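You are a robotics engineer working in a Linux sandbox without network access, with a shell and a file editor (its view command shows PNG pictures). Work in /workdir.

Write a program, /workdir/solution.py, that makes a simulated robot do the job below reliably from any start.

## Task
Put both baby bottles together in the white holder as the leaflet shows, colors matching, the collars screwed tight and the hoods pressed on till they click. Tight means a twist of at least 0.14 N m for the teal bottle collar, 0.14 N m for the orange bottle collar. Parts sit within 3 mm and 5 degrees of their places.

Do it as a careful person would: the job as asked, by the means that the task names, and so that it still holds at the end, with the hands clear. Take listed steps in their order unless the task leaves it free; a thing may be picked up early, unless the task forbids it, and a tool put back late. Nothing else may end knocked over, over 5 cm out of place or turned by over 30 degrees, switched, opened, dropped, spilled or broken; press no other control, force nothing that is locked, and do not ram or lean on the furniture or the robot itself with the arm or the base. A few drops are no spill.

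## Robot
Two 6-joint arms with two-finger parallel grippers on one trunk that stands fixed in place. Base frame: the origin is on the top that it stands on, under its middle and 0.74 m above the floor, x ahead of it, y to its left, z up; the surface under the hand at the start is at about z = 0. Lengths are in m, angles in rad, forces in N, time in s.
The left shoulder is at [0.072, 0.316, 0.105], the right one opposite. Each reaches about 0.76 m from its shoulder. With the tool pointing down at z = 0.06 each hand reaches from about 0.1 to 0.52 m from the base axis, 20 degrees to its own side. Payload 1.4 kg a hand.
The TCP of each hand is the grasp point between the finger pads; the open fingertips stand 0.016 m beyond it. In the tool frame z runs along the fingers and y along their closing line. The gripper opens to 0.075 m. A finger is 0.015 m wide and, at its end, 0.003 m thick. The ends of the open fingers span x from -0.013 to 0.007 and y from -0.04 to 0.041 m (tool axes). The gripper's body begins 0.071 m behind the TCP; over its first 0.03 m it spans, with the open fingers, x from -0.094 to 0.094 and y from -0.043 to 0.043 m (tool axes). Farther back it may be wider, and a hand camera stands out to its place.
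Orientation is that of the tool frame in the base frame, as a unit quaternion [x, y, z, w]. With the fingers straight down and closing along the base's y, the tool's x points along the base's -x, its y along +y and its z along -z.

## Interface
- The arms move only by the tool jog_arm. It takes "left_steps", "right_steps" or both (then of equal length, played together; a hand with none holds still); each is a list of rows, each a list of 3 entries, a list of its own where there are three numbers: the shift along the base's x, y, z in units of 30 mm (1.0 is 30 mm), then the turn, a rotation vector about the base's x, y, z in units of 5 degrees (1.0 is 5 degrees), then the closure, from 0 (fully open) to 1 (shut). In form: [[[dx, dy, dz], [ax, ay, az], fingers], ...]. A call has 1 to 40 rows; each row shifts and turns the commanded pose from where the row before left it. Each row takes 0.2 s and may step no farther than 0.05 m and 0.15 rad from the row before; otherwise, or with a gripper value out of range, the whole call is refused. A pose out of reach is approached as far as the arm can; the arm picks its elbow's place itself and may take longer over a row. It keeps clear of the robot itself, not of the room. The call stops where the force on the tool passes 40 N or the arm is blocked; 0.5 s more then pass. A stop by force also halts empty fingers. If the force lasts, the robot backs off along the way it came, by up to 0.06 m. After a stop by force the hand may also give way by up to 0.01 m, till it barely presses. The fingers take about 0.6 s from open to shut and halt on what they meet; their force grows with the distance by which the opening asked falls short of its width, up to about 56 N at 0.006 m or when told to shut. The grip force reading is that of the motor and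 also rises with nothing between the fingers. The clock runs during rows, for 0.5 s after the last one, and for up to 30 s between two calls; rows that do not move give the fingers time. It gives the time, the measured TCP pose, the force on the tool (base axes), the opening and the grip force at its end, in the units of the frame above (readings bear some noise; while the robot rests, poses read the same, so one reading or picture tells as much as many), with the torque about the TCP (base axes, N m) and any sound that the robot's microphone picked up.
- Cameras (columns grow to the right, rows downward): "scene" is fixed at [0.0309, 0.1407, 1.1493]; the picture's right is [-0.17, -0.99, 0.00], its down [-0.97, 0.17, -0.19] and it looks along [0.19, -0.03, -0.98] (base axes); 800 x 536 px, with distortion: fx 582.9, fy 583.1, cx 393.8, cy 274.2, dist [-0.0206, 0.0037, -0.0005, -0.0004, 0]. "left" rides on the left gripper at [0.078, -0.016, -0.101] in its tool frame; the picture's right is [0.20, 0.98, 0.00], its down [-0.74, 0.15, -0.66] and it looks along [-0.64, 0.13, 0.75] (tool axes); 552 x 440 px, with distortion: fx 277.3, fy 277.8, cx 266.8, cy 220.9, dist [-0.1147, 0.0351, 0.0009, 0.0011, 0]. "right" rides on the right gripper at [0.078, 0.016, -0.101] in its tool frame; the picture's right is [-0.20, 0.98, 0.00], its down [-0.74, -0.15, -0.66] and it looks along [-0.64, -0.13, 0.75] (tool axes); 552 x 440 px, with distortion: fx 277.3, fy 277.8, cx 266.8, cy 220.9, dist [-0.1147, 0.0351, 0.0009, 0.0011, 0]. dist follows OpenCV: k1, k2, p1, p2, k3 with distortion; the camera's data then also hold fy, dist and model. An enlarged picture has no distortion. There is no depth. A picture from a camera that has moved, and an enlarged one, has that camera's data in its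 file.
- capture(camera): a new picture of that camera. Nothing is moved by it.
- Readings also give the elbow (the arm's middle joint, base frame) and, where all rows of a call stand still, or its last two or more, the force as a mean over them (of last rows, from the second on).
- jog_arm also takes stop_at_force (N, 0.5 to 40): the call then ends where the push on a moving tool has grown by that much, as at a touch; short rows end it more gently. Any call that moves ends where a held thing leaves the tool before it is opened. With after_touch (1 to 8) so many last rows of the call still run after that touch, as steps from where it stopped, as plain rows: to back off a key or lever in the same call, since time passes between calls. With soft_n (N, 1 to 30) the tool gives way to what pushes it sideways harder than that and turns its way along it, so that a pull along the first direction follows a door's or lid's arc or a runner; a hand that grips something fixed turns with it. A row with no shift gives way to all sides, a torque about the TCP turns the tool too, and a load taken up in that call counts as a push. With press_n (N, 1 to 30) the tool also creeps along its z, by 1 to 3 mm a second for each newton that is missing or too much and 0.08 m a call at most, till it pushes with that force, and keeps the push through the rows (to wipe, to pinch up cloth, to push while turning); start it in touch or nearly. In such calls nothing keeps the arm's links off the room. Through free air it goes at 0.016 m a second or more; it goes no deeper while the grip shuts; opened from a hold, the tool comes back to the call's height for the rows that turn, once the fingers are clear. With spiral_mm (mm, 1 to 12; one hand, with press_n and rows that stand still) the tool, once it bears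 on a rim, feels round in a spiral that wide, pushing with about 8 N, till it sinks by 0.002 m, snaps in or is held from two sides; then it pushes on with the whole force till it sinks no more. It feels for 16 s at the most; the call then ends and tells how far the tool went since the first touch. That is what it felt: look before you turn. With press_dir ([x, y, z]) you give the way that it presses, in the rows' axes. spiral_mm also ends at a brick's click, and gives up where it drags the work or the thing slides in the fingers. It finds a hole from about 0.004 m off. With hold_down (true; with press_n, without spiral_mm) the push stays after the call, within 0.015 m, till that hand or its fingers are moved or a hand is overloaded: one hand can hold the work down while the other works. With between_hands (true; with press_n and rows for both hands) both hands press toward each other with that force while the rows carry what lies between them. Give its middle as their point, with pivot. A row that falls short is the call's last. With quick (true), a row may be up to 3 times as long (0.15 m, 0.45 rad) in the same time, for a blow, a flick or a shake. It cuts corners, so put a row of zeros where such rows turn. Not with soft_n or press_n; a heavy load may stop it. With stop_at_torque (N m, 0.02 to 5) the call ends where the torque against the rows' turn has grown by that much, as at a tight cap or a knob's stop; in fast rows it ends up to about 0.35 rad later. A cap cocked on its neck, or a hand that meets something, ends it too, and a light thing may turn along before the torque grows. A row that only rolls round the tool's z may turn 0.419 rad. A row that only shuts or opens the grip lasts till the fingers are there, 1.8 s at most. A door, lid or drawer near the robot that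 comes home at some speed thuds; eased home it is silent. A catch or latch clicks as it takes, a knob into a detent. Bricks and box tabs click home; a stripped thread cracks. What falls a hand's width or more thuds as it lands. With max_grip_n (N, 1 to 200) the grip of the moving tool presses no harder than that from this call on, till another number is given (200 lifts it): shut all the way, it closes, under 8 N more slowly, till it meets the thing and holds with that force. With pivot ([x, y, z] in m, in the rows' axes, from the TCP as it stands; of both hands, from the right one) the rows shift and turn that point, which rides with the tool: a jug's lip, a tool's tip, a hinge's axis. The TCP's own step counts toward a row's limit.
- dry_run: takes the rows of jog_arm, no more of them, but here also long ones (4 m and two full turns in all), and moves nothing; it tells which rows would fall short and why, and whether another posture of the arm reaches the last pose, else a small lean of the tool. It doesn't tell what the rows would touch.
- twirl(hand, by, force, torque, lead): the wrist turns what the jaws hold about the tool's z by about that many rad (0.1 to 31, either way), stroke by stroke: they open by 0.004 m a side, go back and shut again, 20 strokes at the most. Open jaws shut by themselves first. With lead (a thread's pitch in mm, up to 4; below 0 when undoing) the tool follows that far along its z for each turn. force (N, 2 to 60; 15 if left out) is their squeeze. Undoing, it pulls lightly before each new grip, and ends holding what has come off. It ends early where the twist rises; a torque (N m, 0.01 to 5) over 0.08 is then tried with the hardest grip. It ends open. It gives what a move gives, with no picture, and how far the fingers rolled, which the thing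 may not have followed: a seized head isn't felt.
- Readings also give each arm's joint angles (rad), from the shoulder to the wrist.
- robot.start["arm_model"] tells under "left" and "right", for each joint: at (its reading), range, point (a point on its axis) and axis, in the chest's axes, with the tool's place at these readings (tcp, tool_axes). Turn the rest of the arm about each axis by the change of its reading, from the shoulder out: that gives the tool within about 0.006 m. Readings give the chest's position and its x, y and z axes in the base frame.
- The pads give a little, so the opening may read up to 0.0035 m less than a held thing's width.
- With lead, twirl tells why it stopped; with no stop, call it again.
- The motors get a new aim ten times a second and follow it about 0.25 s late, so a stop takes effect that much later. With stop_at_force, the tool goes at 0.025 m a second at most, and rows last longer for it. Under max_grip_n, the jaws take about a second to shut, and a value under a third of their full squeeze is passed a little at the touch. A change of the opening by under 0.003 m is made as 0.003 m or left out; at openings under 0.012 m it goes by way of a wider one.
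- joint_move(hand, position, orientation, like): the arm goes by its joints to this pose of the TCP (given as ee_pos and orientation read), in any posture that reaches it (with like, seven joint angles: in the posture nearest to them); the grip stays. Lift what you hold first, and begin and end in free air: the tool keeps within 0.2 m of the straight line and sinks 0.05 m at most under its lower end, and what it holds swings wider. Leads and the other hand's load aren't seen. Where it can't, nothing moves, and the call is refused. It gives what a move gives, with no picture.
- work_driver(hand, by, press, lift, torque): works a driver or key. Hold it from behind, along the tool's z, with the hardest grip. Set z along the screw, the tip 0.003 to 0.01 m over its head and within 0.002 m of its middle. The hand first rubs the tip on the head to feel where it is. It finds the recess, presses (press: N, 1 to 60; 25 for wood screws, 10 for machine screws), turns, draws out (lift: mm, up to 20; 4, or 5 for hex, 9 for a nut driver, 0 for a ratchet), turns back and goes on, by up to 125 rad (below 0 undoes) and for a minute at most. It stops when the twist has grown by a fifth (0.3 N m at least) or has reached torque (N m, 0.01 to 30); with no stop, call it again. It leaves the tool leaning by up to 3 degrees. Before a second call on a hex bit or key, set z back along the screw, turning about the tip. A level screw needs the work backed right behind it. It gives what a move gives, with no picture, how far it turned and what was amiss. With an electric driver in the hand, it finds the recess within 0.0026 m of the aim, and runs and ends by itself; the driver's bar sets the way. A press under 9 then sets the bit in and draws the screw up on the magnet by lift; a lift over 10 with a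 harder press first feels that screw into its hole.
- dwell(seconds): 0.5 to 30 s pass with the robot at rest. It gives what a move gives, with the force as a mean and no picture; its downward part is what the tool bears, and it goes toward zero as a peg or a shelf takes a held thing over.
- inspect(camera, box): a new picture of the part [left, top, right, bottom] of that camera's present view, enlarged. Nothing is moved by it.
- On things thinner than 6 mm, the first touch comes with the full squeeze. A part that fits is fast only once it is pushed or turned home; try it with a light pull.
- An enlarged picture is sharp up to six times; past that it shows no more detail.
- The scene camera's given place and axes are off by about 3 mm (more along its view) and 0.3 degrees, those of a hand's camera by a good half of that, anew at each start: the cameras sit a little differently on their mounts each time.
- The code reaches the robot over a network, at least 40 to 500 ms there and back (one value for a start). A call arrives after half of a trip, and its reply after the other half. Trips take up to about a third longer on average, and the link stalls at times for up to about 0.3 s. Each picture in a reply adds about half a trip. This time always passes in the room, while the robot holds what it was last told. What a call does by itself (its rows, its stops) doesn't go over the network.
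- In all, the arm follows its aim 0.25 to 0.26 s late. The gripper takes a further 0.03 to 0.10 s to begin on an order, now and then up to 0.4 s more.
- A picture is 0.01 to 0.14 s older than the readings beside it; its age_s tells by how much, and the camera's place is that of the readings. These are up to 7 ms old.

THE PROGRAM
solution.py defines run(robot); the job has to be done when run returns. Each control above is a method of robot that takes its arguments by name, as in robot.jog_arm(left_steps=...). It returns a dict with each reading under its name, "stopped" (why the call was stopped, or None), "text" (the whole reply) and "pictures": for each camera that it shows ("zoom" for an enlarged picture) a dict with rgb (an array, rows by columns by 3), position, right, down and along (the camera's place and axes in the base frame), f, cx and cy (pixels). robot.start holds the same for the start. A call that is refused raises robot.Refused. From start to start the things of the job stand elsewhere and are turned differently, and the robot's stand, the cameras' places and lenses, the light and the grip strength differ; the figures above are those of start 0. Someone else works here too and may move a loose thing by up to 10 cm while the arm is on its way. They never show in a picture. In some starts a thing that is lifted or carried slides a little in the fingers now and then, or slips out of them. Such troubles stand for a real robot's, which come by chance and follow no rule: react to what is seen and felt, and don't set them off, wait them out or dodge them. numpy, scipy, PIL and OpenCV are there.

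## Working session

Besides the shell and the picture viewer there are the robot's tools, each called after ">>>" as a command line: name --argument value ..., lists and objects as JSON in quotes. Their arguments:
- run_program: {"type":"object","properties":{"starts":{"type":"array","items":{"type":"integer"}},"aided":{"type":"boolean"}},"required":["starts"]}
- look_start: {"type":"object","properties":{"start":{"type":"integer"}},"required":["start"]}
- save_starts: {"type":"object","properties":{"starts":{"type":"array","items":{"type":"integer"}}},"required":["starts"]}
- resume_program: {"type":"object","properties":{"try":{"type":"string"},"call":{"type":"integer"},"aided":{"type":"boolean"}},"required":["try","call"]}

Start 0 reads:
t: 0.0
left_ee_pos: [0.1876, 0.5275, 0.1315]
left_orientation: [-0.001, 1.0, 0.002, 0.001]
left_force: [-0.2, 0.6, 0.4]
left_torque: [-0.01, 0.02, 0.02]
left_opening: 0.075
left_gripper_force: 0.1
left_joint angles: [-0.923, 0.045, 0.0, 1.754, 1.339, 1.573, -0.923]
left_elbow: [0.0791, 0.3249, 0.369]
right_ee_pos: [0.3994, -0.2981, 0.1306]
right_orientation: [0.001, 1.0, 0.002, 0.003]
right_force: [-0.4, 0.8, 0.4]
right_torque: [0.03, -0.01, 0.02]
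right_opening: 0.075
right_gripper_force: 0.0
right_joint angles: [0.003, 0.435, 0.0, 1.269, 1.433, 1.567, 0.005]
right_elbow: [0.191, -0.2999, 0.3439]
chest position: [-0.0001, -0.0001, 0.1049]
chest axes: [[1.0, 0.0, 0.0], [0.0, 1.0, 0.0], [0.0, 0.0, 1.0]]
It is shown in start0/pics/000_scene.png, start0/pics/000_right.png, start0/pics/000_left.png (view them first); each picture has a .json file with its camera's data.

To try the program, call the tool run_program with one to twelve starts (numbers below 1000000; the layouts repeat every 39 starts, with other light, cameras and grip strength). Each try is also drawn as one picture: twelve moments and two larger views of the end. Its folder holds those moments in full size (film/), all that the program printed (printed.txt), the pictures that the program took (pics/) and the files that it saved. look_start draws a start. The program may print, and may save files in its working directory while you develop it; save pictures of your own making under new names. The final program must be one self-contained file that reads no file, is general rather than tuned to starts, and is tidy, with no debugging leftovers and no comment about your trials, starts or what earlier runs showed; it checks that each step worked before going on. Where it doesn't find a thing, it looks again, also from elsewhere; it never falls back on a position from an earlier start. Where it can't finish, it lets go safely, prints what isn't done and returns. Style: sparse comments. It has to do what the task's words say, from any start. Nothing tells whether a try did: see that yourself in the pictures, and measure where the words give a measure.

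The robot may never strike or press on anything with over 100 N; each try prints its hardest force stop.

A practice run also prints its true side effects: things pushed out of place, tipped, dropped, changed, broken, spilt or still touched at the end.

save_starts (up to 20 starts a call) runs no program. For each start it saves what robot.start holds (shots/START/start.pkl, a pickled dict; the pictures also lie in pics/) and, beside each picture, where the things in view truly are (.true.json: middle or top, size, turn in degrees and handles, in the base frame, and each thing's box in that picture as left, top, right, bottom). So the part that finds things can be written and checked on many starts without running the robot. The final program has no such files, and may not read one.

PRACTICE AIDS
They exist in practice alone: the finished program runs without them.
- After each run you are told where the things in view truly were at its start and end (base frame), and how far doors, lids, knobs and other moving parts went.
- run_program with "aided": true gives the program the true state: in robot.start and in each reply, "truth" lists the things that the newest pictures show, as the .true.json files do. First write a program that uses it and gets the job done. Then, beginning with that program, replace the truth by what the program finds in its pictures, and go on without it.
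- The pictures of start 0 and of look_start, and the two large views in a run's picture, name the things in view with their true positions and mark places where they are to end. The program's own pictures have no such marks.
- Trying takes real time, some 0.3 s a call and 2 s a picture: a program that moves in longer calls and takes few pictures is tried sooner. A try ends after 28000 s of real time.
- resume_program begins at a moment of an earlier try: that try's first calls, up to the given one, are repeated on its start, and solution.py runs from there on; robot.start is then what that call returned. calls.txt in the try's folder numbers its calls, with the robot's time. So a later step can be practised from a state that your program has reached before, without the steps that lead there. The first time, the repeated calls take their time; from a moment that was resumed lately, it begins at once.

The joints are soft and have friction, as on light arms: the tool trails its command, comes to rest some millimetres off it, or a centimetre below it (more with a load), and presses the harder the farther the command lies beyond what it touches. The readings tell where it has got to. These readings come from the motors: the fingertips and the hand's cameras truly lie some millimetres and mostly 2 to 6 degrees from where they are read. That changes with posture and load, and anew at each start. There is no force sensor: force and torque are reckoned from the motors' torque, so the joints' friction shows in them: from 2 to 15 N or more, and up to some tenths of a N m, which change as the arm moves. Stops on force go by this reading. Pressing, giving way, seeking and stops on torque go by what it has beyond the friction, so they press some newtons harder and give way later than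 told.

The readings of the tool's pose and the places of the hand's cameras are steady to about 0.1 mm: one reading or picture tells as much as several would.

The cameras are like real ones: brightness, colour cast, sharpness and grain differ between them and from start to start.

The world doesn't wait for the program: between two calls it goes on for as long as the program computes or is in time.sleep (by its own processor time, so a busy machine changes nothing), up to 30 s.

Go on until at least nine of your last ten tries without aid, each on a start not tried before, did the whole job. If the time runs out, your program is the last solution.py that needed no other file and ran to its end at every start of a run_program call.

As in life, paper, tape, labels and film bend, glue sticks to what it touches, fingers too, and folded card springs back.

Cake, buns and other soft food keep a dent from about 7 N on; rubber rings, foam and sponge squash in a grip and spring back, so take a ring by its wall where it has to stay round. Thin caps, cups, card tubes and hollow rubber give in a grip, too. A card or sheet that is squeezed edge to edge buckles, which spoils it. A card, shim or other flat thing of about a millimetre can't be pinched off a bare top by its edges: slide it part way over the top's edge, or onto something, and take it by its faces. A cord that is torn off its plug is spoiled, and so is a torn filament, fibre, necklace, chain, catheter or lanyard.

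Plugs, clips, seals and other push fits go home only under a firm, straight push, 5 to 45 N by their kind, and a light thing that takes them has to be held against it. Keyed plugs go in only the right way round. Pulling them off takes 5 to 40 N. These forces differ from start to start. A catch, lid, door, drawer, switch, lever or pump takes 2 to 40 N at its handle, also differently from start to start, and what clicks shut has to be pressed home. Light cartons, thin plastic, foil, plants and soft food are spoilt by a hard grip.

```bash
cd /workdir; ls -laR . | head -50; cat start0/pics/*.json; nproc; free -g; python3 -c "import numpy, scipy, cv2, PIL; print(numpy.__version__, scipy.__version__, cv2.__version__, PIL.__version__)"; python3 --version; pip list 2>/dev/null
```

```text
.:
total 16
drwxr-xr-x  4 agent agent 4096 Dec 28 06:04 .
drwxr-xr-x 22 root  root  4096 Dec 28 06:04 ..
drwxr-xr-x  2 agent agent 4096 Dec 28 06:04 pics
drwxr-xr-x  3 agent agent 4096 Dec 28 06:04 start0

./pics:
total 8
drwxr-xr-x 2 agent agent 4096 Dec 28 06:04 .
drwxr-xr-x 4 agent agent 4096 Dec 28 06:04 ..

./start0:
total 12
drwxr-xr-x 3 agent agent 4096 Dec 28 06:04 .
drwxr-xr-x 4 agent agent 4096 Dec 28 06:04 ..
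drwxr-xr-x 2 agent agent 4096 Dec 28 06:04 pics

./start0/pics:
total 1356
drwxr-xr-x 2 agent agent   4096 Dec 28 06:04 .
drwxr-xr-x 3 agent agent   4096 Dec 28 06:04 ..
-rw-r--r-- 1 agent agent    275 Jan  1  1970 000_left.json
-rw-r--r-- 1 agent agent 341859 Jan  1  1970 000_left.png
-rw-r--r-- 1 agent agent    277 Jan  1  1970 000_right.json
-rw-r--r-- 1 agent agent 348927 Jan  1  1970 000_right.png
-rw-r--r-- 1 agent agent    277 Jan  1  1970 000_scene.json
-rw-r--r-- 1 agent agent 669134 Jan  1  1970 000_scene.png
{"position": [0.1108, 0.5103, 0.2317], "right": [-0.204, 0.9789, 0.0037], "down": [0.7373, 0.1511, 0.6585], "along": [0.6439, 0.1372, -0.7526], "f": 277.3, "cx": 266.8, "cy": 220.9, "fy": 277.8, "dist": [-0.1147, 0.0351, 0.0009, 0.0011, 0], "model": "radial", "age_s": 0.031}{"position": [0.3211, -0.2819, 0.232], "right": [0.2046, 0.9788, 0.0039], "down": [0.7352, -0.1564, 0.6595], "along": [0.6462, -0.1321, -0.7516], "f": 277.3, "cx": 266.8, "cy": 220.9, "fy": 277.8, "dist": [-0.1147, 0.0351, 0.0009, 0.0011, 0], "model": "radial", "age_s": 0.034}{"position": [0.0309, 0.1407, 1.1493], "right": [-0.1694, -0.9855, 0.0], "down": [-0.968, 0.1664, -0.188], "along": [0.1853, -0.0318, -0.9822], "f": 582.9, "cx": 393.8, "cy": 274.2, "fy": 583.1, "dist": [-0.0206, 0.0037, -0.0005, -0.0004, 0], "model": "radial", "age_s": 0.066}2
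               total        used        free      shared  buff/cache   available
Mem:               3           0           3           0           0           3
Swap:              0           0           0
2.3.5 1.16.1 4.12.0 12.3.0
Python 3.13.15
```

View /workdir/start0/pics/000_scene.png

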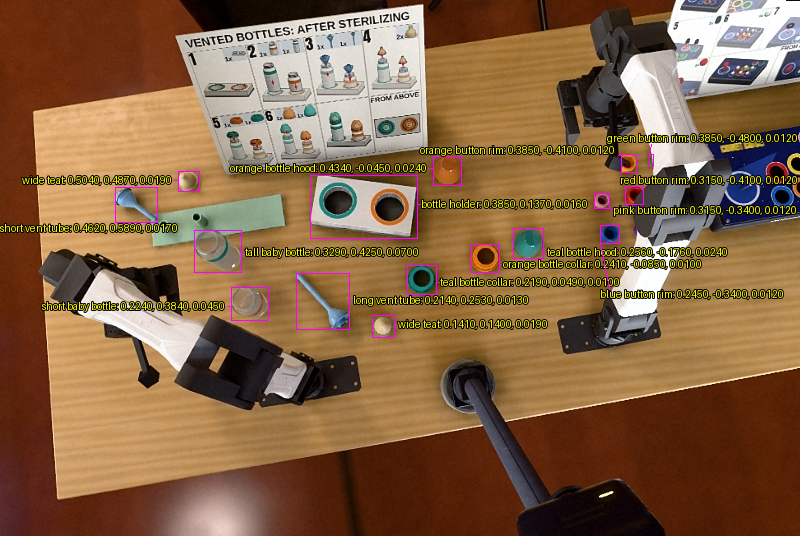

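View /workdir/start0/pics/000_right.png

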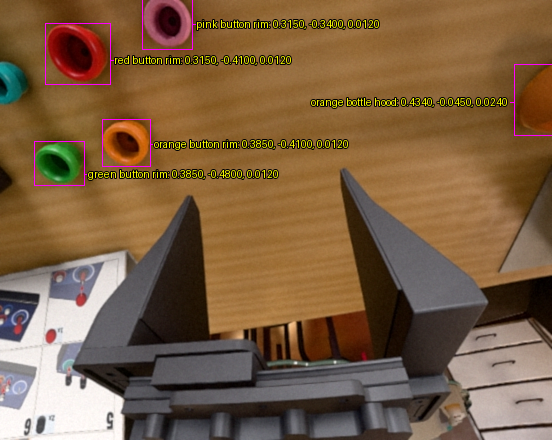

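View /workdir/start0/pics/000_left.png

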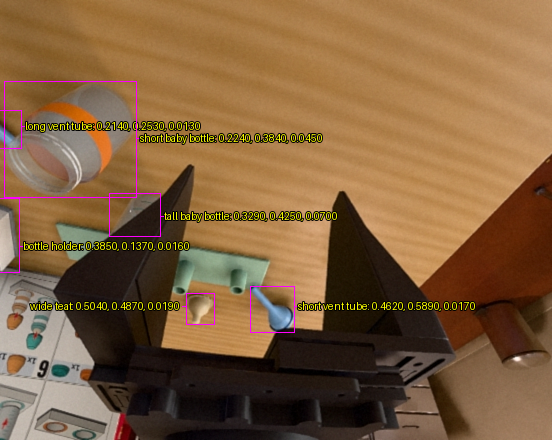

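>>> save_starts --starts '[0,1,2,3,4,5,6,7,8,9,10,11,12,13,14,15,16,17,18,19]'

```text
shots/0: start.pkl, pics/000_scene.true.json, pics/000_right.true.json, pics/000_left.true.json
shots/1: start.pkl, pics/000_scene.true.json, pics/000_right.true.json, pics/000_left.true.json
shots/2: start.pkl, pics/000_scene.true.json, pics/000_right.true.json, pics/000_left.true.json
shots/3: start.pkl, pics/000_scene.true.json, pics/000_right.true.json, pics/000_left.true.json
shots/4: start.pkl, pics/000_scene.true.json, pics/000_right.true.json, pics/000_left.true.json
shots/5: start.pkl, pics/000_scene.true.json, pics/000_right.true.json, pics/000_left.true.json
shots/6: start.pkl, pics/000_scene.true.json, pics/000_right.true.json, pics/000_left.true.json
shots/7: start.pkl, pics/000_scene.true.json, pics/000_right.true.json, pics/000_left.true.json
shots/8: start.pkl, pics/000_scene.true.json, pics/000_right.true.json, pics/000_left.true.json
shots/9: start.pkl, pics/000_scene.true.json, pics/000_right.true.json, pics/000_left.true.json
shots/10: start.pkl, pics/000_scene.true.json, pics/000_right.true.json, pics/000_left.true.json
shots/11: start.pkl, pics/000_scene.true.json, pics/000_right.true.json, pics/000_left.true.json
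shots/12: start.pkl, pics/000_scene.true.json, pics/000_right.true.json, pics/000_left.true.json
shots/13: start.pkl, pics/000_scene.true.json, pics/000_right.true.json, pics/000_left.true.json
shots/14: start.pkl, pics/000_scene.true.json, pics/000_right.true.json, pics/000_left.true.json
shots/15: start.pkl, pics/000_scene.true.json, pics/000_right.true.json, pics/000_left.true.json
shots/16: start.pkl, pics/000_scene.true.json, pics/000_right.true.json, pics/000_left.true.json
shots/17: start.pkl, pics/000_scene.true.json, pics/000_right.true.json, pics/000_left.true.json
shots/18: start.pkl, pics/000_scene.true.json, pics/000_right.true.json, pics/000_left.true.json
shots/19: start.pkl, pics/000_scene.true.json, pics/000_right.true.json, pics/000_left.true.json
```

```bash
cd /workdir; ls -R shots | head -40; cat shots/0/pics/*true.json
```

```text
shots:
0
1
10
11
12
13
14
15
16
17
18
19
2
3
4
5
6
7
8
9

shots/0:
pics
start.pkl

shots/0/pics:
000_left.json
000_left.png
000_left.true.json
000_right.json
000_right.png
000_right.true.json
000_scene.json
000_scene.png
000_scene.true.json

shots/1:
pics
start.pkl
{"time_s": 0.0, "things": [{"name": "bottle holder", "centre": [0.385, 0.137, 0.016], "size": [0.204, 0.1, 0.032], "yaw": -107.0, "tilt": 0, "foot_top_z": [0.0, 0.032], "box": [-18, 198, 19, 272]}, {"name": "tall baby bottle", "centre": [0.329, 0.425, 0.07], "size": [0.056, 0.056, 0.14], "yaw": -85.0, "tilt": 0, "foot_top_z": [0.0, 0.14], "box": [109, 193, 160, 236]}, {"name": "long vent tube", "centre": [0.214, 0.253, 0.013], "size": [0.042, 0.042, 0.141], "yaw": -54.0, "tilt": 83, "foot_top_z": [-0.021, 0.047], "box": [-18, 110, 21, 148]}, {"name": "wide teat", "centre": [0.504, 0.487, 0.019], "size": [0.042, 0.042, 0.038], "yaw": 59.0, "tilt": 0, "foot_top_z":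 [0.0, 0.038], "box": [186, 293, 214, 324]}, {"name": "short baby bottle", "centre": [0.224, 0.384, 0.045], "size": [0.056, 0.056, 0.09], "yaw": 131.0, "tilt": 0, "foot_top_z": [0.0, 0.09], "box": [4, 81, 136, 197]}, {"name": "short vent tube", "centre": [0.462, 0.589, 0.017], "size": [0.042, 0.042, 0.091], "yaw": 135.0, "tilt": 82, "foot_top_z": [-0.01, 0.043], "box": [250, 286, 294, 332]}, {"name": "wide teat", "centre": [0.141, 0.14, 0.019], "size": [0.042, 0.042, 0.038], "yaw": -16.0, "tilt": 0, "foot_top_z": [0.0, 0.038]}, {"name": "teal bottle collar", "centre": [0.219, 0.049, 0.01], "size": [0.056, 0.056, 0.02], "yaw": 161.0, "tilt": 0, "foot_top_z": [0.0, 0.02]}, {"name": "teal bottle hood", "centre": [0.256, -0.176, 0.024], "size": [0.056, 0.056, 0.048], "yaw": -146.0, "tilt": 0, "foot_top_z": [0.0, 0.048]}, {"name": "orange bottle collar", "centre": [0.241, -0.085, 0.01], "size": [0.056, 0.056, 0.02], "yaw": -75.0, "tilt": 0, "foot_top_z": [0.0, 0.02]}, {"name": "orange bottle hood", "centre": [0.434, -0.045, 0.024], "size": [0.056, 0.056, 0.048], "yaw": 85.0, "tilt": 0, "foot_top_z": [0.0, 0.048]}, {"name": "pink button rim", "centre": [0.315, -0.34, 0.012], "size": [0.029, 0.028, 0.024], "yaw": -90.0, "tilt": 0, "foot_top_z": [0.0, 0.024]}, {"name": "orange button rim", "centre": [0.385, -0.41, 0.012], "size": [0.035, 0.033, 0.024], "yaw": -90.0, "tilt": 0, "foot_top_z": [0.0, 0.024]}, {"name": "red button rim", "centre": [0.315, -0.41, 0.012], "size": [0.035, 0.033, 0.024], "yaw": -90.0, "tilt": 0, "foot_top_z": [0.0, 0.024]}, {"name": "blue button rim", "centre": [0.245, -0.34, 0.012], "size": [0.035, 0.033, 0.024], "yaw": -90.0, "tilt": 0, "foot_top_z": [0.0, 0.024]}, {"name": "green button rim", "centre": [0.385, -0.48, 0.012], "size": [0.035, 0.033, 0.024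], "yaw": -90.0, "tilt": 0, "foot_top_z": [0.0, 0.024]}]}{"time_s": 0.0, "things": [{"name": "bottle holder", "centre": [0.385, 0.137, 0.016], "size": [0.204, 0.1, 0.032], "yaw": -107.0, "tilt": 0, "foot_top_z": [0.0, 0.032]}, {"name": "tall baby bottle", "centre": [0.329, 0.425, 0.07], "size": [0.056, 0.056, 0.14], "yaw": -85.0, "tilt": 0, "foot_top_z": [0.0, 0.14]}, {"name": "long vent tube", "centre": [0.214, 0.253, 0.013], "size": [0.042, 0.042, 0.141], "yaw": -54.0, "tilt": 83, "foot_top_z": [-0.021, 0.047]}, {"name": "wide teat", "centre": [0.504, 0.487, 0.019], "size": [0.042, 0.042, 0.038], "yaw": 59.0, "tilt": 0, "foot_top_z": [0.0, 0.038]}, {"name": "short baby bottle", "centre": [0.224, 0.384, 0.045], "size": [0.056, 0.056, 0.09], "yaw": 131.0, "tilt": 0, "foot_top_z": [0.0, 0.09]}, {"name": "short vent tube", "centre": [0.462, 0.589, 0.017], "size": [0.042, 0.042, 0.091], "yaw": 135.0, "tilt": 82, "foot_top_z": [-0.01, 0.043]}, {"name": "wide teat", "centre": [0.141, 0.14, 0.019], "size": [0.042, 0.042, 0.038], "yaw": -16.0, "tilt": 0, "foot_top_z": [0.0, 0.038]}, {"name": "teal bottle collar", "centre": [0.219, 0.049, 0.01], "size": [0.056, 0.056, 0.02], "yaw": 161.0, "tilt": 0, "foot_top_z": [0.0, 0.02]}, {"name": "teal bottle hood", "centre": [0.256, -0.176, 0.024], "size": [0.056, 0.056, 0.048], "yaw": -146.0, "tilt": 0, "foot_top_z": [0.0, 0.048]}, {"name": "orange bottle collar", "centre": [0.241, -0.085, 0.01], "size": [0.056, 0.056, 0.02], "yaw": -75.0, "tilt": 0, "foot_top_z": [0.0, 0.02]}, {"name": "orange bottle hood", "centre": [0.434, -0.045, 0.024], "size": [0.056, 0.056, 0.048], "yaw": 85.0, "tilt": 0, "foot_top_z": [0.0, 0.048], "box": [514, 64, 554, 135]}, {"name": "pink button rim", "centre": [0.315, -0.34, 0.012], "size": [0.029, 0.028, 0.024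], "yaw": -90.0, "tilt": 0, "foot_top_z": [0.0, 0.024], "box": [142, -6, 192, 49]}, {"name": "orange button rim", "centre": [0.385, -0.41, 0.012], "size": [0.035, 0.033, 0.024], "yaw": -90.0, "tilt": 0, "foot_top_z": [0.0, 0.024], "box": [102, 119, 150, 166]}, {"name": "red button rim", "centre": [0.315, -0.41, 0.012], "size": [0.035, 0.033, 0.024], "yaw": -90.0, "tilt": 0, "foot_top_z": [0.0, 0.024], "box": [45, 23, 110, 84]}, {"name": "blue button rim", "centre": [0.245, -0.34, 0.012], "size": [0.035, 0.033, 0.024], "yaw": -90.0, "tilt": 0, "foot_top_z": [0.0, 0.024]}, {"name": "green button rim", "centre": [0.385, -0.48, 0.012], "size": [0.035, 0.033, 0.024], "yaw": -90.0, "tilt": 0, "foot_top_z": [0.0, 0.024], "box": [34, 141, 84, 185]}]}{"time_s": 0.0, "things": [{"name": "bottle holder", "centre": [0.385, 0.137, 0.016], "size": [0.204, 0.1, 0.032], "yaw": -107.0, "tilt": 0, "foot_top_z": [0.0, 0.032], "box": [310, 175, 417, 238]}, {"name": "tall baby bottle", "centre": [0.329, 0.425, 0.07], "size": [0.056, 0.056, 0.14], "yaw": -85.0, "tilt": 0, "foot_top_z": [0.0, 0.14], "box": [194, 230, 241, 272]}, {"name": "long vent tube", "centre": [0.214, 0.253, 0.013], "size": [0.042, 0.042, 0.141], "yaw": -54.0, "tilt": 83, "foot_top_z": [-0.021, 0.047], "box": [296, 273, 349, 329]}, {"name": "wide teat", "centre": [0.504, 0.487, 0.019], "size": [0.042, 0.042, 0.038], "yaw": 59.0, "tilt": 0, "foot_top_z": [0.0, 0.038], "box": [178, 171, 199, 191]}, {"name": "short baby bottle", "centre": [0.224, 0.384, 0.045], "size": [0.056, 0.056, 0.09], "yaw": 131.0, "tilt": 0, "foot_top_z": [0.0, 0.09], "box": [231, 287, 268, 320]}, {"name": "short vent tube", "centre": [0.462, 0.589, 0.017], "size": [0.042, 0.042, 0.091], "yaw": 135.0, "tilt": 82, "foot_top_z": [-0.01, 0.043], "box": [115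, 187, 157, 222]}, {"name": "wide teat", "centre": [0.141, 0.14, 0.019], "size": [0.042, 0.042, 0.038], "yaw": -16.0, "tilt": 0, "foot_top_z": [0.0, 0.038], "box": [372, 315, 394, 337]}, {"name": "teal bottle collar", "centre": [0.219, 0.049, 0.01], "size": [0.056, 0.056, 0.02], "yaw": 161.0, "tilt": 0, "foot_top_z": [0.0, 0.02], "box": [407, 265, 436, 294]}, {"name": "teal bottle hood", "centre": [0.256, -0.176, 0.024], "size": [0.056, 0.056, 0.048], "yaw": -146.0, "tilt": 0, "foot_top_z": [0.0, 0.048], "box": [513, 228, 543, 258]}, {"name": "orange bottle collar", "centre": [0.241, -0.085, 0.01], "size": [0.056, 0.056, 0.02], "yaw": -75.0, "tilt": 0, "foot_top_z": [0.0, 0.02], "box": [471, 244, 499, 272]}, {"name": "orange bottle hood", "centre": [0.434, -0.045, 0.024], "size": [0.056, 0.056, 0.048], "yaw": 85.0, "tilt": 0, "foot_top_z": [0.0, 0.048], "box": [433, 156, 461, 185]}, {"name": "pink button rim", "centre": [0.315, -0.34, 0.012], "size": [0.029, 0.028, 0.024], "yaw": -90.0, "tilt": 0, "foot_top_z": [0.0, 0.024], "box": [594, 193, 609, 208]}, {"name": "orange button rim", "centre": [0.385, -0.41, 0.012], "size": [0.035, 0.033, 0.024], "yaw": -90.0, "tilt": 0, "foot_top_z": [0.0, 0.024], "box": [621, 154, 636, 172]}, {"name": "red button rim", "centre": [0.315, -0.41, 0.012], "size": [0.035, 0.033, 0.024], "yaw": -90.0, "tilt": 0, "foot_top_z": [0.0, 0.024], "box": [625, 186, 643, 204]}, {"name": "blue button rim", "centre": [0.245, -0.34, 0.012], "size": [0.035, 0.033, 0.024], "yaw": -90.0, "tilt": 0, "foot_top_z": [0.0, 0.024], "box": [600, 225, 619, 243]}, {"name": "green button rim", "centre": [0.385, -0.48, 0.012], "size": [0.035, 0.033, 0.024], "yaw": -90.0, "tilt": 0, "foot_top_z": [0.0, 0.024], "box": [649, 154, 653, 166]}]}
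```

>>> save_starts --starts '[20,21,22,23,24,25,26,27,28,29,30,31,32,33,34,35,36,37,38]'

```text
shots/20: start.pkl, pics/000_scene.true.json, pics/000_right.true.json, pics/000_left.true.json
shots/21: start.pkl, pics/000_scene.true.json, pics/000_right.true.json, pics/000_left.true.json
shots/22: start.pkl, pics/000_scene.true.json, pics/000_right.true.json, pics/000_left.true.json
shots/23: start.pkl, pics/000_scene.true.json, pics/000_right.true.json, pics/000_left.true.json
shots/24: start.pkl, pics/000_scene.true.json, pics/000_right.true.json, pics/000_left.true.json
shots/25: start.pkl, pics/000_scene.true.json, pics/000_right.true.json, pics/000_left.true.json
shots/26: start.pkl, pics/000_scene.true.json, pics/000_right.true.json, pics/000_left.true.json
shots/27: start.pkl, pics/000_scene.true.json, pics/000_right.true.json, pics/000_left.true.json
shots/28: start.pkl, pics/000_scene.true.json, pics/000_right.true.json, pics/000_left.true.json
shots/29: start.pkl, pics/000_scene.true.json, pics/000_right.true.json, pics/000_left.true.json
shots/30: start.pkl, pics/000_scene.true.json, pics/000_right.true.json, pics/000_left.true.json
shots/31: start.pkl, pics/000_scene.true.json, pics/000_right.true.json, pics/000_left.true.json
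shots/32: start.pkl, pics/000_scene.true.json, pics/000_right.true.json, pics/000_left.true.json
shots/33: start.pkl, pics/000_scene.true.json, pics/000_right.true.json, pics/000_left.true.json
shots/34: start.pkl, pics/000_scene.true.json, pics/000_right.true.json, pics/000_left.true.json
shots/35: start.pkl, pics/000_scene.true.json, pics/000_right.true.json, pics/000_left.true.json
shots/36: start.pkl, pics/000_scene.true.json, pics/000_right.true.json, pics/000_left.true.json
shots/37: start.pkl, pics/000_scene.true.json, pics/000_right.true.json, pics/000_left.true.json
shots/38: start.pkl, pics/000_scene.true.json, pics/000_right.true.json, pics/000_left.true.json
```

```bash
cd /workdir; cat > show.py <<'E'
import pickle,json,sys,numpy as np
d=pickle.load(open('shots/0/start.pkl','rb'))
for k,v in d.items():
    if k=='pictures':
        for c,p in v.items(): print(c,{a:(b.shape if a=='rgb' else b) for a,b in p.items()})
    else: print(k,repr(v))
for s in range(39):
    try: t=json.load(open(f'shots/{s}/pics/000_scene.true.json'))['things']
    except: continue
    d=pickle.load(open(f'shots/{s}/start.pkl','rb'))
    print('---',s,d['left_ee_pos'],d['right_ee_pos'],d['pictures']['scene']['position'])
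    for o in t: print('   ',o['name'],o['centre'],o['size'],o['yaw'],o['tilt'],o.get('box'))
E
python3 show.py | head -120
```

```text
stopped None
text 't: 0.0\nleft_ee_pos: [0.1876, 0.5275, 0.1315]\nleft_orientation: [-0.001, 1.0, 0.002, 0.001]\nleft_force: [-0.2, 0.6, 0.4]\nleft_torque: [-0.01, 0.02, 0.02]\nleft_opening: 0.075\nleft_gripper_force: 0.1\nleft_joint angles: [-0.923, 0.045, 0.0, 1.754, 1.339, 1.573, -0.923]\nleft_elbow: [0.0791, 0.3249, 0.369]\nright_ee_pos: [0.3994, -0.2981, 0.1306]\nright_orientation: [0.001, 1.0, 0.002, 0.003]\nright_force: [-0.4, 0.8, 0.4]\nright_torque: [0.03, -0.01, 0.02]\nright_opening: 0.075\nright_gripper_force: 0.0\nright_joint angles: [0.003, 0.435, 0.0, 1.269, 1.433, 1.567, 0.005]\nright_elbow: [0.191, -0.2999, 0.3439]\nchest position: [-0.0001, -0.0001, 0.1049]\nchest axes: [[1.0, 0.0, 0.0], [0.0, 1.0, 0.0], [0.0, 0.0, 1.0]]'
t 0.0
left_ee_pos [0.1876, 0.5275, 0.1315]
left_orientation [-0.001, 1.0, 0.002, 0.001]
left_force [-0.2, 0.6, 0.4]
left_torque [-0.01, 0.02, 0.02]
left_opening 0.075
left_gripper_force 0.1
left_joint angles [-0.923, 0.045, 0.0, 1.754, 1.339, 1.573, -0.923]
left_elbow [0.0791, 0.3249, 0.369]
right_ee_pos [0.3994, -0.2981, 0.1306]
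right_orientation [0.001, 1.0, 0.002, 0.003]
right_force [-0.4, 0.8, 0.4]
right_torque [0.03, -0.01, 0.02]
right_opening 0.075
right_gripper_force 0.0
right_joint angles [0.003, 0.435, 0.0, 1.269, 1.433, 1.567, 0.005]
right_elbow [0.191, -0.2999, 0.3439]
chest position [-0.0001, -0.0001, 0.1049]
chest axes [[1.0, 0.0, 0.0], [0.0, 1.0, 0.0], [0.0, 0.0, 1.0]]
scene {'position': array([0.0309, 0.1407, 1.1493]), 'right': array([-0.1694, -0.9855,  0.    ]), 'down': array([-0.968 ,  0.1664, -0.188 ]), 'along': array([ 0.1853, -0.0318, -0.9822]), 'f': 582.9, 'cx': 393.8, 'cy': 274.2, 'fy': 583.1, 'dist': array([-0.0206,  0.0037, -0.0005, -0.0004,  0.    ]), 'model': 'radial', 'age_s': 0.066, 'rgb': (536, 800, 3)}
right {'position': array([ 0.3211, -0.2819,  0.232 ]), 'right': array([0.2046, 0.9788, 0.0039]), 'down': array([ 0.7352, -0.1564,  0.6595]), 'along': array([ 0.6462, -0.1321, -0.7516]), 'f': 277.3, 'cx': 266.8, 'cy': 220.9, 'fy': 277.8, 'dist': array([-0.1147,  0.0351,  0.0009,  0.0011,  0.    ]), 'model': 'radial', 'age_s': 0.034, 'rgb': (440, 552, 3)}
left {'position': array([0.1108, 0.5103, 0.2317]), 'right': array([-0.204 ,  0.9789,  0.0037]), 'down': array([0.7373, 0.1511, 0.6585]), 'along': array([ 0.6439,  0.1372, -0.7526]), 'f': 277.3, 'cx': 266.8, 'cy': 220.9, 'fy': 277.8, 'dist': array([-0.1147,  0.0351,  0.0009,  0.0011,  0.    ]), 'model': 'radial', 'age_s': 0.031, 'rgb': (440, 552, 3)}
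arm_model {'left': {'at': [-0.92415, 0.04485, 0.0, 1.75353, 1.33902, 1.57184, -0.92276], 'range': [[-2.58309, 3.01942], [-1.53589, 2.05949], [0.0, 0.0], [0.03491, 3.05433], [-1.53589, 1.53589], [0.03491, 3.10669], [-2.05949, 2.05949]], 'point': [[0.06, 0.3, -0.0409], [0.0721, 0.3159, 0.0], [0.0721, 0.3159, 0.0], [0.0792, 0.3254, 0.2638], [0.2312, 0.5267, 0.2669], [0.2551, 0.5585, 0.1931], [0.2314, 0.5271, 0.1576]], 'axis': [[0.0, 0.0, -1.0], [-0.7981, 0.6025, 0.0], [0.0, 0.0, 0.0], [-0.7981, 0.6025, 0.0], [-0.7981, 0.6025, 0.0], [0.6025, 0.7981, 0.0042], [-0.0017, -0.004, 1.0]], 'slides': [False, False, False, False, False, False, False], 'tcp': [0.1876, 0.5276, 0.0266], 'tool_axes': [[-1.0, -0.0014, -0.0017], [-0.0014, 1.0, 0.004], [0.0017, 0.004, -1.0]]}, 'right': {'at': [0.00349, 0.43546, 0.0, 1.26938, 1.43204, 1.56783, 0.00489], 'range': [[-2.58309, 3.01942], [-1.53589, 2.05949], [0.0, 0.0], [0.03491, 3.05433], [-1.53589, 1.53589], [0.03491, 3.10669], [-2.05949, 2.05949]], 'point': [[0.06, -0.3, -0.0409], [0.08, -0.2999, 0.0], [0.08, -0.2999, 0.0], [0.1913, -0.2995, 0.2394], [0.4422, -0.2987, 0.2661], [0.482, -0.2986, 0.1923], [0.4427, -0.2986, 0.1568]], 'axis': [[0.0, 0.0, 1.0], [-0.0034, 1.0, 0.0], [0.0, 0.0, 0.0], [-0.0034, 1.0, 0.0], [-0.0034, 1.0, 0.0], [-1.0, -0.0034, -0.0047], [0.0047, 0.003, -1.0]], 'slides': [False, False, False, False, False, False, False], 'tcp': [0.3993, -0.2981, 0.0256], 'tool_axes': [[-1.0, 0.0014, -0.0047], [0.0014, 1.0, 0.003], [0.0047, 0.003, -1.0]]}}
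--- 0 [0.1876, 0.5275, 0.1315] [0.3994, -0.2981, 0.1306] [0.0309 0.1407 1.1493]
    bottle holder [0.385, 0.137, 0.016] [0.204, 0.1, 0.032] -107.0 0 [310, 175, 417, 238]
    tall baby bottle [0.329, 0.425, 0.07] [0.056, 0.056, 0.14] -85.0 0 [194, 230, 241, 272]
    long vent tube [0.214, 0.253, 0.013] [0.042, 0.042, 0.141] -54.0 83 [296, 273, 349, 329]
    wide teat [0.504, 0.487, 0.019] [0.042, 0.042, 0.038] 59.0 0 [178, 171, 199, 191]
    short baby bottle [0.224, 0.384, 0.045] [0.056, 0.056, 0.09] 131.0 0 [231, 287, 268, 320]
    short vent tube [0.462, 0.589, 0.017] [0.042, 0.042, 0.091] 135.0 82 [115, 187, 157, 222]
    wide teat [0.141, 0.14, 0.019] [0.042, 0.042, 0.038] -16.0 0 [372, 315, 394, 337]
    teal bottle collar [0.219, 0.049, 0.01] [0.056, 0.056, 0.02] 161.0 0 [407, 265, 436, 294]
    teal bottle hood [0.256, -0.176, 0.024] [0.056, 0.056, 0.048] -146.0 0 [513, 228, 543, 258]
    orange bottle collar [0.241, -0.085, 0.01] [0.056, 0.056, 0.02] -75.0 0 [471, 244, 499, 272]
    orange bottle hood [0.434, -0.045, 0.024] [0.056, 0.056, 0.048] 85.0 0 [433, 156, 461, 185]
    pink button rim [0.315, -0.34, 0.012] [0.029, 0.028, 0.024] -90.0 0 [594, 193, 609, 208]
    orange button rim [0.385, -0.41, 0.012] [0.035, 0.033, 0.024] -90.0 0 [621, 154, 636, 172]
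    red button rim [0.315, -0.41, 0.012] [0.035, 0.033, 0.024] -90.0 0 [625, 186, 643, 204]
    blue button rim [0.245, -0.34, 0.012] [0.035, 0.033, 0.024] -90.0 0 [600, 225, 619, 243]
    green button rim [0.385, -0.48, 0.012] [0.035, 0.033, 0.024] -90.0 0 [649, 154, 653, 166]
--- 1 [0.3991, 0.2978, 0.1257] [0.3974, -0.2978, 0.13] [0.0746 0.1472 1.0599]
    bottle holder [0.199, -0.144, 0.016] [0.204, 0.1, 0.032] -103.0 0 [345, 177, 464, 303]
    tall baby bottle [0.227, 0.041, 0.07] [0.056, 0.056, 0.14] 128.0 0 [315, 299, 357, 345]
    long vent tube [0.354, -0.06, 0.013] [0.042, 0.042, 0.141] 106.0 83 [260, 221, 343, 254]
    wide teat [0.386, 0.183, 0.025] [0.042, 0.042, 0.038] 120.0 0 [201, 348, 227, 374]
    short baby bottle [0.297, 0.201, 0.045] [0.056, 0.056, 0.09] -23.0 0 [229, 376, 273, 413]
    short vent tube [0.209, 0.163, 0.013] [0.042, 0.042, 0.091] -25.0 79 [290, 375, 340, 418]
    wide teat [0.141, 0.125, 0.019] [0.042, 0.042, 0.038] 95.0 0 [349, 385, 376, 411]
    teal bottle collar [0.294, -0.494, 0.01] [0.056, 0.056, 0.02] -135.0 0 [428, 48, 447, 73]
    teal bottle hood [0.184, -0.371, 0.024] [0.056, 0.056, 0.048] 152.0 0 [452, 117, 484, 153]
    orange bottle collar [0.381, -0.261, 0.01] [0.056, 0.056, 0.02] -153.0 0 [328, 125, 359, 156]
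    orange bottle hood [0.28, -0.377, 0.024] [0.056, 0.056, 0.048] -157.0 0 [407, 92, 438, 127]
    drying stand [0.415, 0.171, 0.023] [0.27, 0.068, 0.045] -95.0 0 [139, 270, 266, 425]
    leaflet [0.596, -0.065, 0.133] [0.42, 0.193, 0.265] -89.0 0 [4, -2, 288, 310]
    blue button rim [0.245, -0.64, 0.012] [0.035, 0.033, 0.024] -90.0 0 [503, -2, 511, 9]
--- 2 [0.3984, 0.2979, 0.1321] [0.399, -0.2979, 0.1304] [-0.063  -0.0094  1.0412]
    bottle holder [0.247, -0.168, 0.016] [0.204, 0.1, 0.032] 1.0 0 [431, 227, 518, 364]
    tall baby bottle [0.108, 0.093, 0.07] [0.056, 0.056, 0.14] 174.0 0 [282, 372, 332, 424]
    long vent tube [0.33, 0.301, 0.013] [0.042, 0.042, 0.141] -40.0 83 [134, 257, 208, 309]
    wide teat [0.41, 0.179, 0.025] [0.042, 0.042, 0.038] -176.0 0 [231, 212, 258, 237]
    short baby bottle [0.308, -0.006, 0.045] [0.056, 0.056, 0.09] 77.0 0 [344, 239, 382, 288]
    short vent tube [0.33, 0.123, 0.013] [0.042, 0.042, 0.091] -84.0 79 [270, 241, 297, 294]
    wide teat [0.415, -0.216, 0.019] [0.042, 0.042, 0.038] -143.0 0 [471, 184, 497, 209]
    teal bottle collar [0.393, -0.052, 0.01] [0.056, 0.056, 0.02] 173.0 0 [370, 202, 405, 236]
    teal bottle hood [0.22, -0.045, 0.024] [0.056, 0.056, 0.048] 56.0 0 [377, 302, 414, 340]
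    orange bottle collar [0.316, -0.305, 0.01] [0.056, 0.056, 0.02] 79.0 0 [532, 228, 568, 263]
    orange bottle hood [0.268, -0.454, 0.024] [0.056, 0.056, 0.048] 9.0 0 [653, 256, 668, 279]
    drying stand [0.434, 0.16, 0.023] [0.27, 0.068, 0.045] -99.0 0 [171, 190, 339, 232]
    leaflet [0.604, -0.1, 0.133] [0.42, 0.193, 0.265] -90.0 0 [249, -2, 541, 168]
    pink button rim [0.315, -0.64, 0.012] [0.029, 0.028, 0.024] -90.0 0 [743, 210, 765, 230]
    blue button rim [0.245, -0.64, 0.012] [0.035, 0.033, 0.024] -90.0 0 [754, 249, 780, 272]
    orange button rim [0.385, -0.71, 0.012] [0.035, 0.033, 0.024] -90.0 0 [770, 165, 795, 188]
--- 3 [0.3986, 0.2981, 0.12] [0.3996, -0.298, 0.1306] [0.03   0.4593 0.8445]
    bottle holder [0.22, -0.226, 0.016] [0.204, 0.1, 0.032] -76.0 0 [428, 214, 509, 333]
    tall baby bottle [0.308, -0.009, 0.07] [0.056, 0.056, 0.14] 55.0 0 [332, 289, 376, 377]
    long vent tube [0.536, 0.099, 0.013] [0.042, 0.042, 0.141] 78.0 83 [136, 321, 202, 371]
    wide teat [0.436, 0.22, 0.019] [0.042, 0.042, 0.038] -113.0 0 None
    short baby bottle [0.208, 0.116, 0.045] [0.056, 0.056, 0.09] 113.0 0 [358, 416, 405, 484]
    short vent tube [0.039, -0.116, 0.013] [0.042, 0.042, 0.091] 15.0 79 [551, 335, 582, 399]
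    wide teat [0.443, -0.214, 0.019] [0.042, 0.042, 0.038] -96.0 0 [329, 220, 354, 247]
    teal bottle collar [0.33, -0.561, 0.01] [0.056, 0.056, 0.02] -84.0 0 [466, 118, 495, 144]
    teal bottle hood [0.409, -0.394, 0.024] [0.056, 0.056, 0.048] -11.0 0 [390, 150, 422, 188]
    orange bottle collar [0.165, -0.456, 0.01] [0.056, 0.056, 0.02] -5.0 0 [531, 179, 549, 207]
    orange bottle hood [0.278, -0.438, 0.024] [0.056, 0.056, 0.048] -173.0 0 [467, 157, 500, 194]
    leaflet [0.598, -0.2, 0.133] [0.42, 0.193, 0.265] -90.0 0 [98, 4, 357, 325]
    drying stand [0.41, 0.035, 0.023] [0.27, 0.068, 0.045] -90.0 0 [237, 285, 344, 447]
--- 4 [0.389, 0.2192, 0.1246] [0.3999, -0.2981, 0.1306] [-0.1706 -0.1495  1.4346]
    bottle holder [0.183, -0.102, 0.016] [0.204, 0.1, 0.032] -8.0 0 [359, 263, 431, 370]
    tall baby bottle [0.364, 0.331, 0.07] [0.056, 0.056, 0.14] 124.0 0 [195, 178, 221, 223]
    long vent tube [0.379, -0.069, 0.013] [0.042, 0.042, 0.141] 63.0 83 [367, 202, 413, 254]
    wide teat [0.285, 0.054, 0.019] [0.042, 0.042, 0.038] -6.0 0 [320, 252, 339, 271]
    short baby bottle [0.165, 0.089, 0.045] [0.056, 0.056, 0.09] 66.0 0 [286, 292, 317, 326]
    short vent tube [0.207, 0.236, 0.013] [0.042, 0.042, 0.091] -40.0 79 [224, 268, 255, 304]
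    wide teat [0.252, 0.131, 0.019] [0.042, 0.042, 0.038] 94.0 0 [281, 262, 301, 282]
    teal bottle collar [0.341, -0.266, 0.01] [0.056, 0.056, 0.02] 100.0 0 [469, 241, 492, 268]
    teal bottle hood [0.428, -0.231, 0.024] [0.056, 0.056, 0.048] -33.0 0 [457, 200, 484, 228]
    orange bottle collar [0.117, -0.466, 0.01] [0.056, 0.056, 0.02] -91.0 0 [556, 357, 585, 385]
    orange bottle hood [0.501, -0.417, 0.024] [0.056, 0.056, 0.048] 67.0 0 [546, 179, 573, 207]
    drying stand [0.41, 0.135, 0.023] [0.27, 0.068, 0.045] -90.0 0 [238, 181, 365, 225]
    leaflet [0.593, -0.074, 0.133] [0.42, 0.193, 0.265] -89.0 0 [304, 37, 522, 187]
    pink button rim [0.315, -0.64, 0.012] [0.029, 0.028, 0.024] -90.0 0 [653, 279, 669, 293]
    blue button rim [0.245, -0.64, 0.012] [0.035, 0.033, 0.024] -90.0 0 [651, 310, 670, 328]
    orange button rim [0.385, -0.71, 0.012] [0.035, 0.033, 0.024] -90.0 0 [686, 250, 704, 268]
--- 5 [0.3998, 0.298, 0.1155] [0.3983, -0.2979, 0.1308] [-0.0259 -0.0912  1.052 ]
    bottle holder [0.18, 0.056, 0.016] [0.204, 0.1, 0.032] -152.0 0 [348, 257, 404, 367]
    tall baby bottle [0.31, 0.396, 0.07] [0.056, 0.056, 0.14] 93.0 0 [253, 146, 274, 191]
    long vent tube [0.186, 0.257, 0.013] [0.042, 0.042, 0.141] 26.0 83 [249, 249, 323, 272]
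    wide teat [0.349, 0.074, 0.019] [0.042, 0.042, 0.038] -112.0 0 [400, 225, 422, 245]
    short baby bottle [0.302, 0.28, 0.045] [0.056, 0.056, 0.09] -81.0 0 [288, 177, 322, 220]
    short vent tube [0.274, 0.533, 0.013] [0.042, 0.042, 0.091] -64.0 79 [176, 164, 195, 182]
    wide teat [0.399, -0.101, 0.019] [0.042, 0.042, 0.038] -145.0 0 [491, 244, 513, 265]
    teal bottle collar [0.317, -0.159, 0.01] [0.056, 0.056, 0.02] 85.0 0 [497, 289, 527, 319]
    teal bottle hood [0.286, -0.252, 0.024] [0.056, 0.056, 0.048] 52.0 0 [535, 325, 568, 357]
    orange bottle collar [0.399, -0.015, 0.01] [0.056, 0.056, 0.02] -175.0 0 [449, 220, 478, 248]
    orange bottle hood [0.413, -0.193, 0.024] [0.056, 0.056, 0.048] -92.0 0 [534, 254, 566, 284]
    drying stand [0.41, 0.335, 0.023] [0.27, 0.068, 0.045] -90.0 0 [259, 113, 377, 195]
    pink button rim [0.315, -0.44, 0.012] [0.029, 0.028, 0.024] -90.0 0 None
    blue button rim [0.245, -0.44, 0.012] [0.035, 0.033, 0.024] -90.0 0 [636, 414, 650, 421]Traceback (most recent call last):
  File "/workdir/show.py", line 12, in <module>
    for o in t: print('   ',o['name'],o['centre'],o['size'],o['yaw'],o['tilt'],o.get('box'))
                ~~~~~^^^^^^^^^^^^^^^^^^^^^^^^^^^^^^^^^^^^^^^^^^^^^^^^^^^^^^^^^^^^^^^^^^^^^^^
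BrokenPipeError: [Errno 32] Broken pipe
```

```bash
cd /workdir; mkdir -p v; cat > mont.py <<'E'
import pickle,numpy as np,cv2
for k in range(0,39,4):
    ims=[]
    for s in range(k,k+4):
        if s<39:
            d=pickle.load(open(f'shots/{s}/start.pkl','rb'))
            im=d['pictures']['scene']['rgb'][:,:,::-1].copy()
            cv2.putText(im,str(s),(10,30),0,1,(0,255,255),2)
        else: im=np.zeros_like(ims[0])
        ims.append(im)
    print([i.shape for i in ims])
    H=max(i.shape[0] for i in ims);W=max(i.shape[1] for i in ims)
    ims=[cv2.copyMakeBorder(i,0,H-i.shape[0],0,W-i.shape[1],0) for i in ims]
    cv2.imwrite(f'v/m{k}.png',np.vstack([np.hstack(ims[:2]),np.hstack(ims[2:])]))
E
python3 mont.py
```

```text
[(536, 800, 3), (536, 800, 3), (536, 800, 3), (536, 800, 3)]
[(536, 800, 3), (536, 800, 3), (536, 800, 3), (536, 800, 3)]
[(536, 800, 3), (536, 800, 3), (536, 800, 3), (536, 800, 3)]
[(536, 800, 3), (536, 800, 3), (536, 800, 3), (536, 800, 3)]
[(536, 800, 3), (536, 800, 3), (536, 800, 3), (536, 800, 3)]
[(536, 800, 3), (536, 800, 3), (536, 800, 3), (536, 800, 3)]
[(536, 800, 3), (536, 800, 3), (536, 800, 3), (536, 800, 3)]
[(536, 800, 3), (536, 800, 3), (536, 800, 3), (536, 800, 3)]
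[(536, 800, 3), (536, 800, 3), (536, 800, 3), (536, 800, 3)]
[(536, 800, 3), (536, 800, 3), (536, 800, 3), (536, 800, 3)]
```

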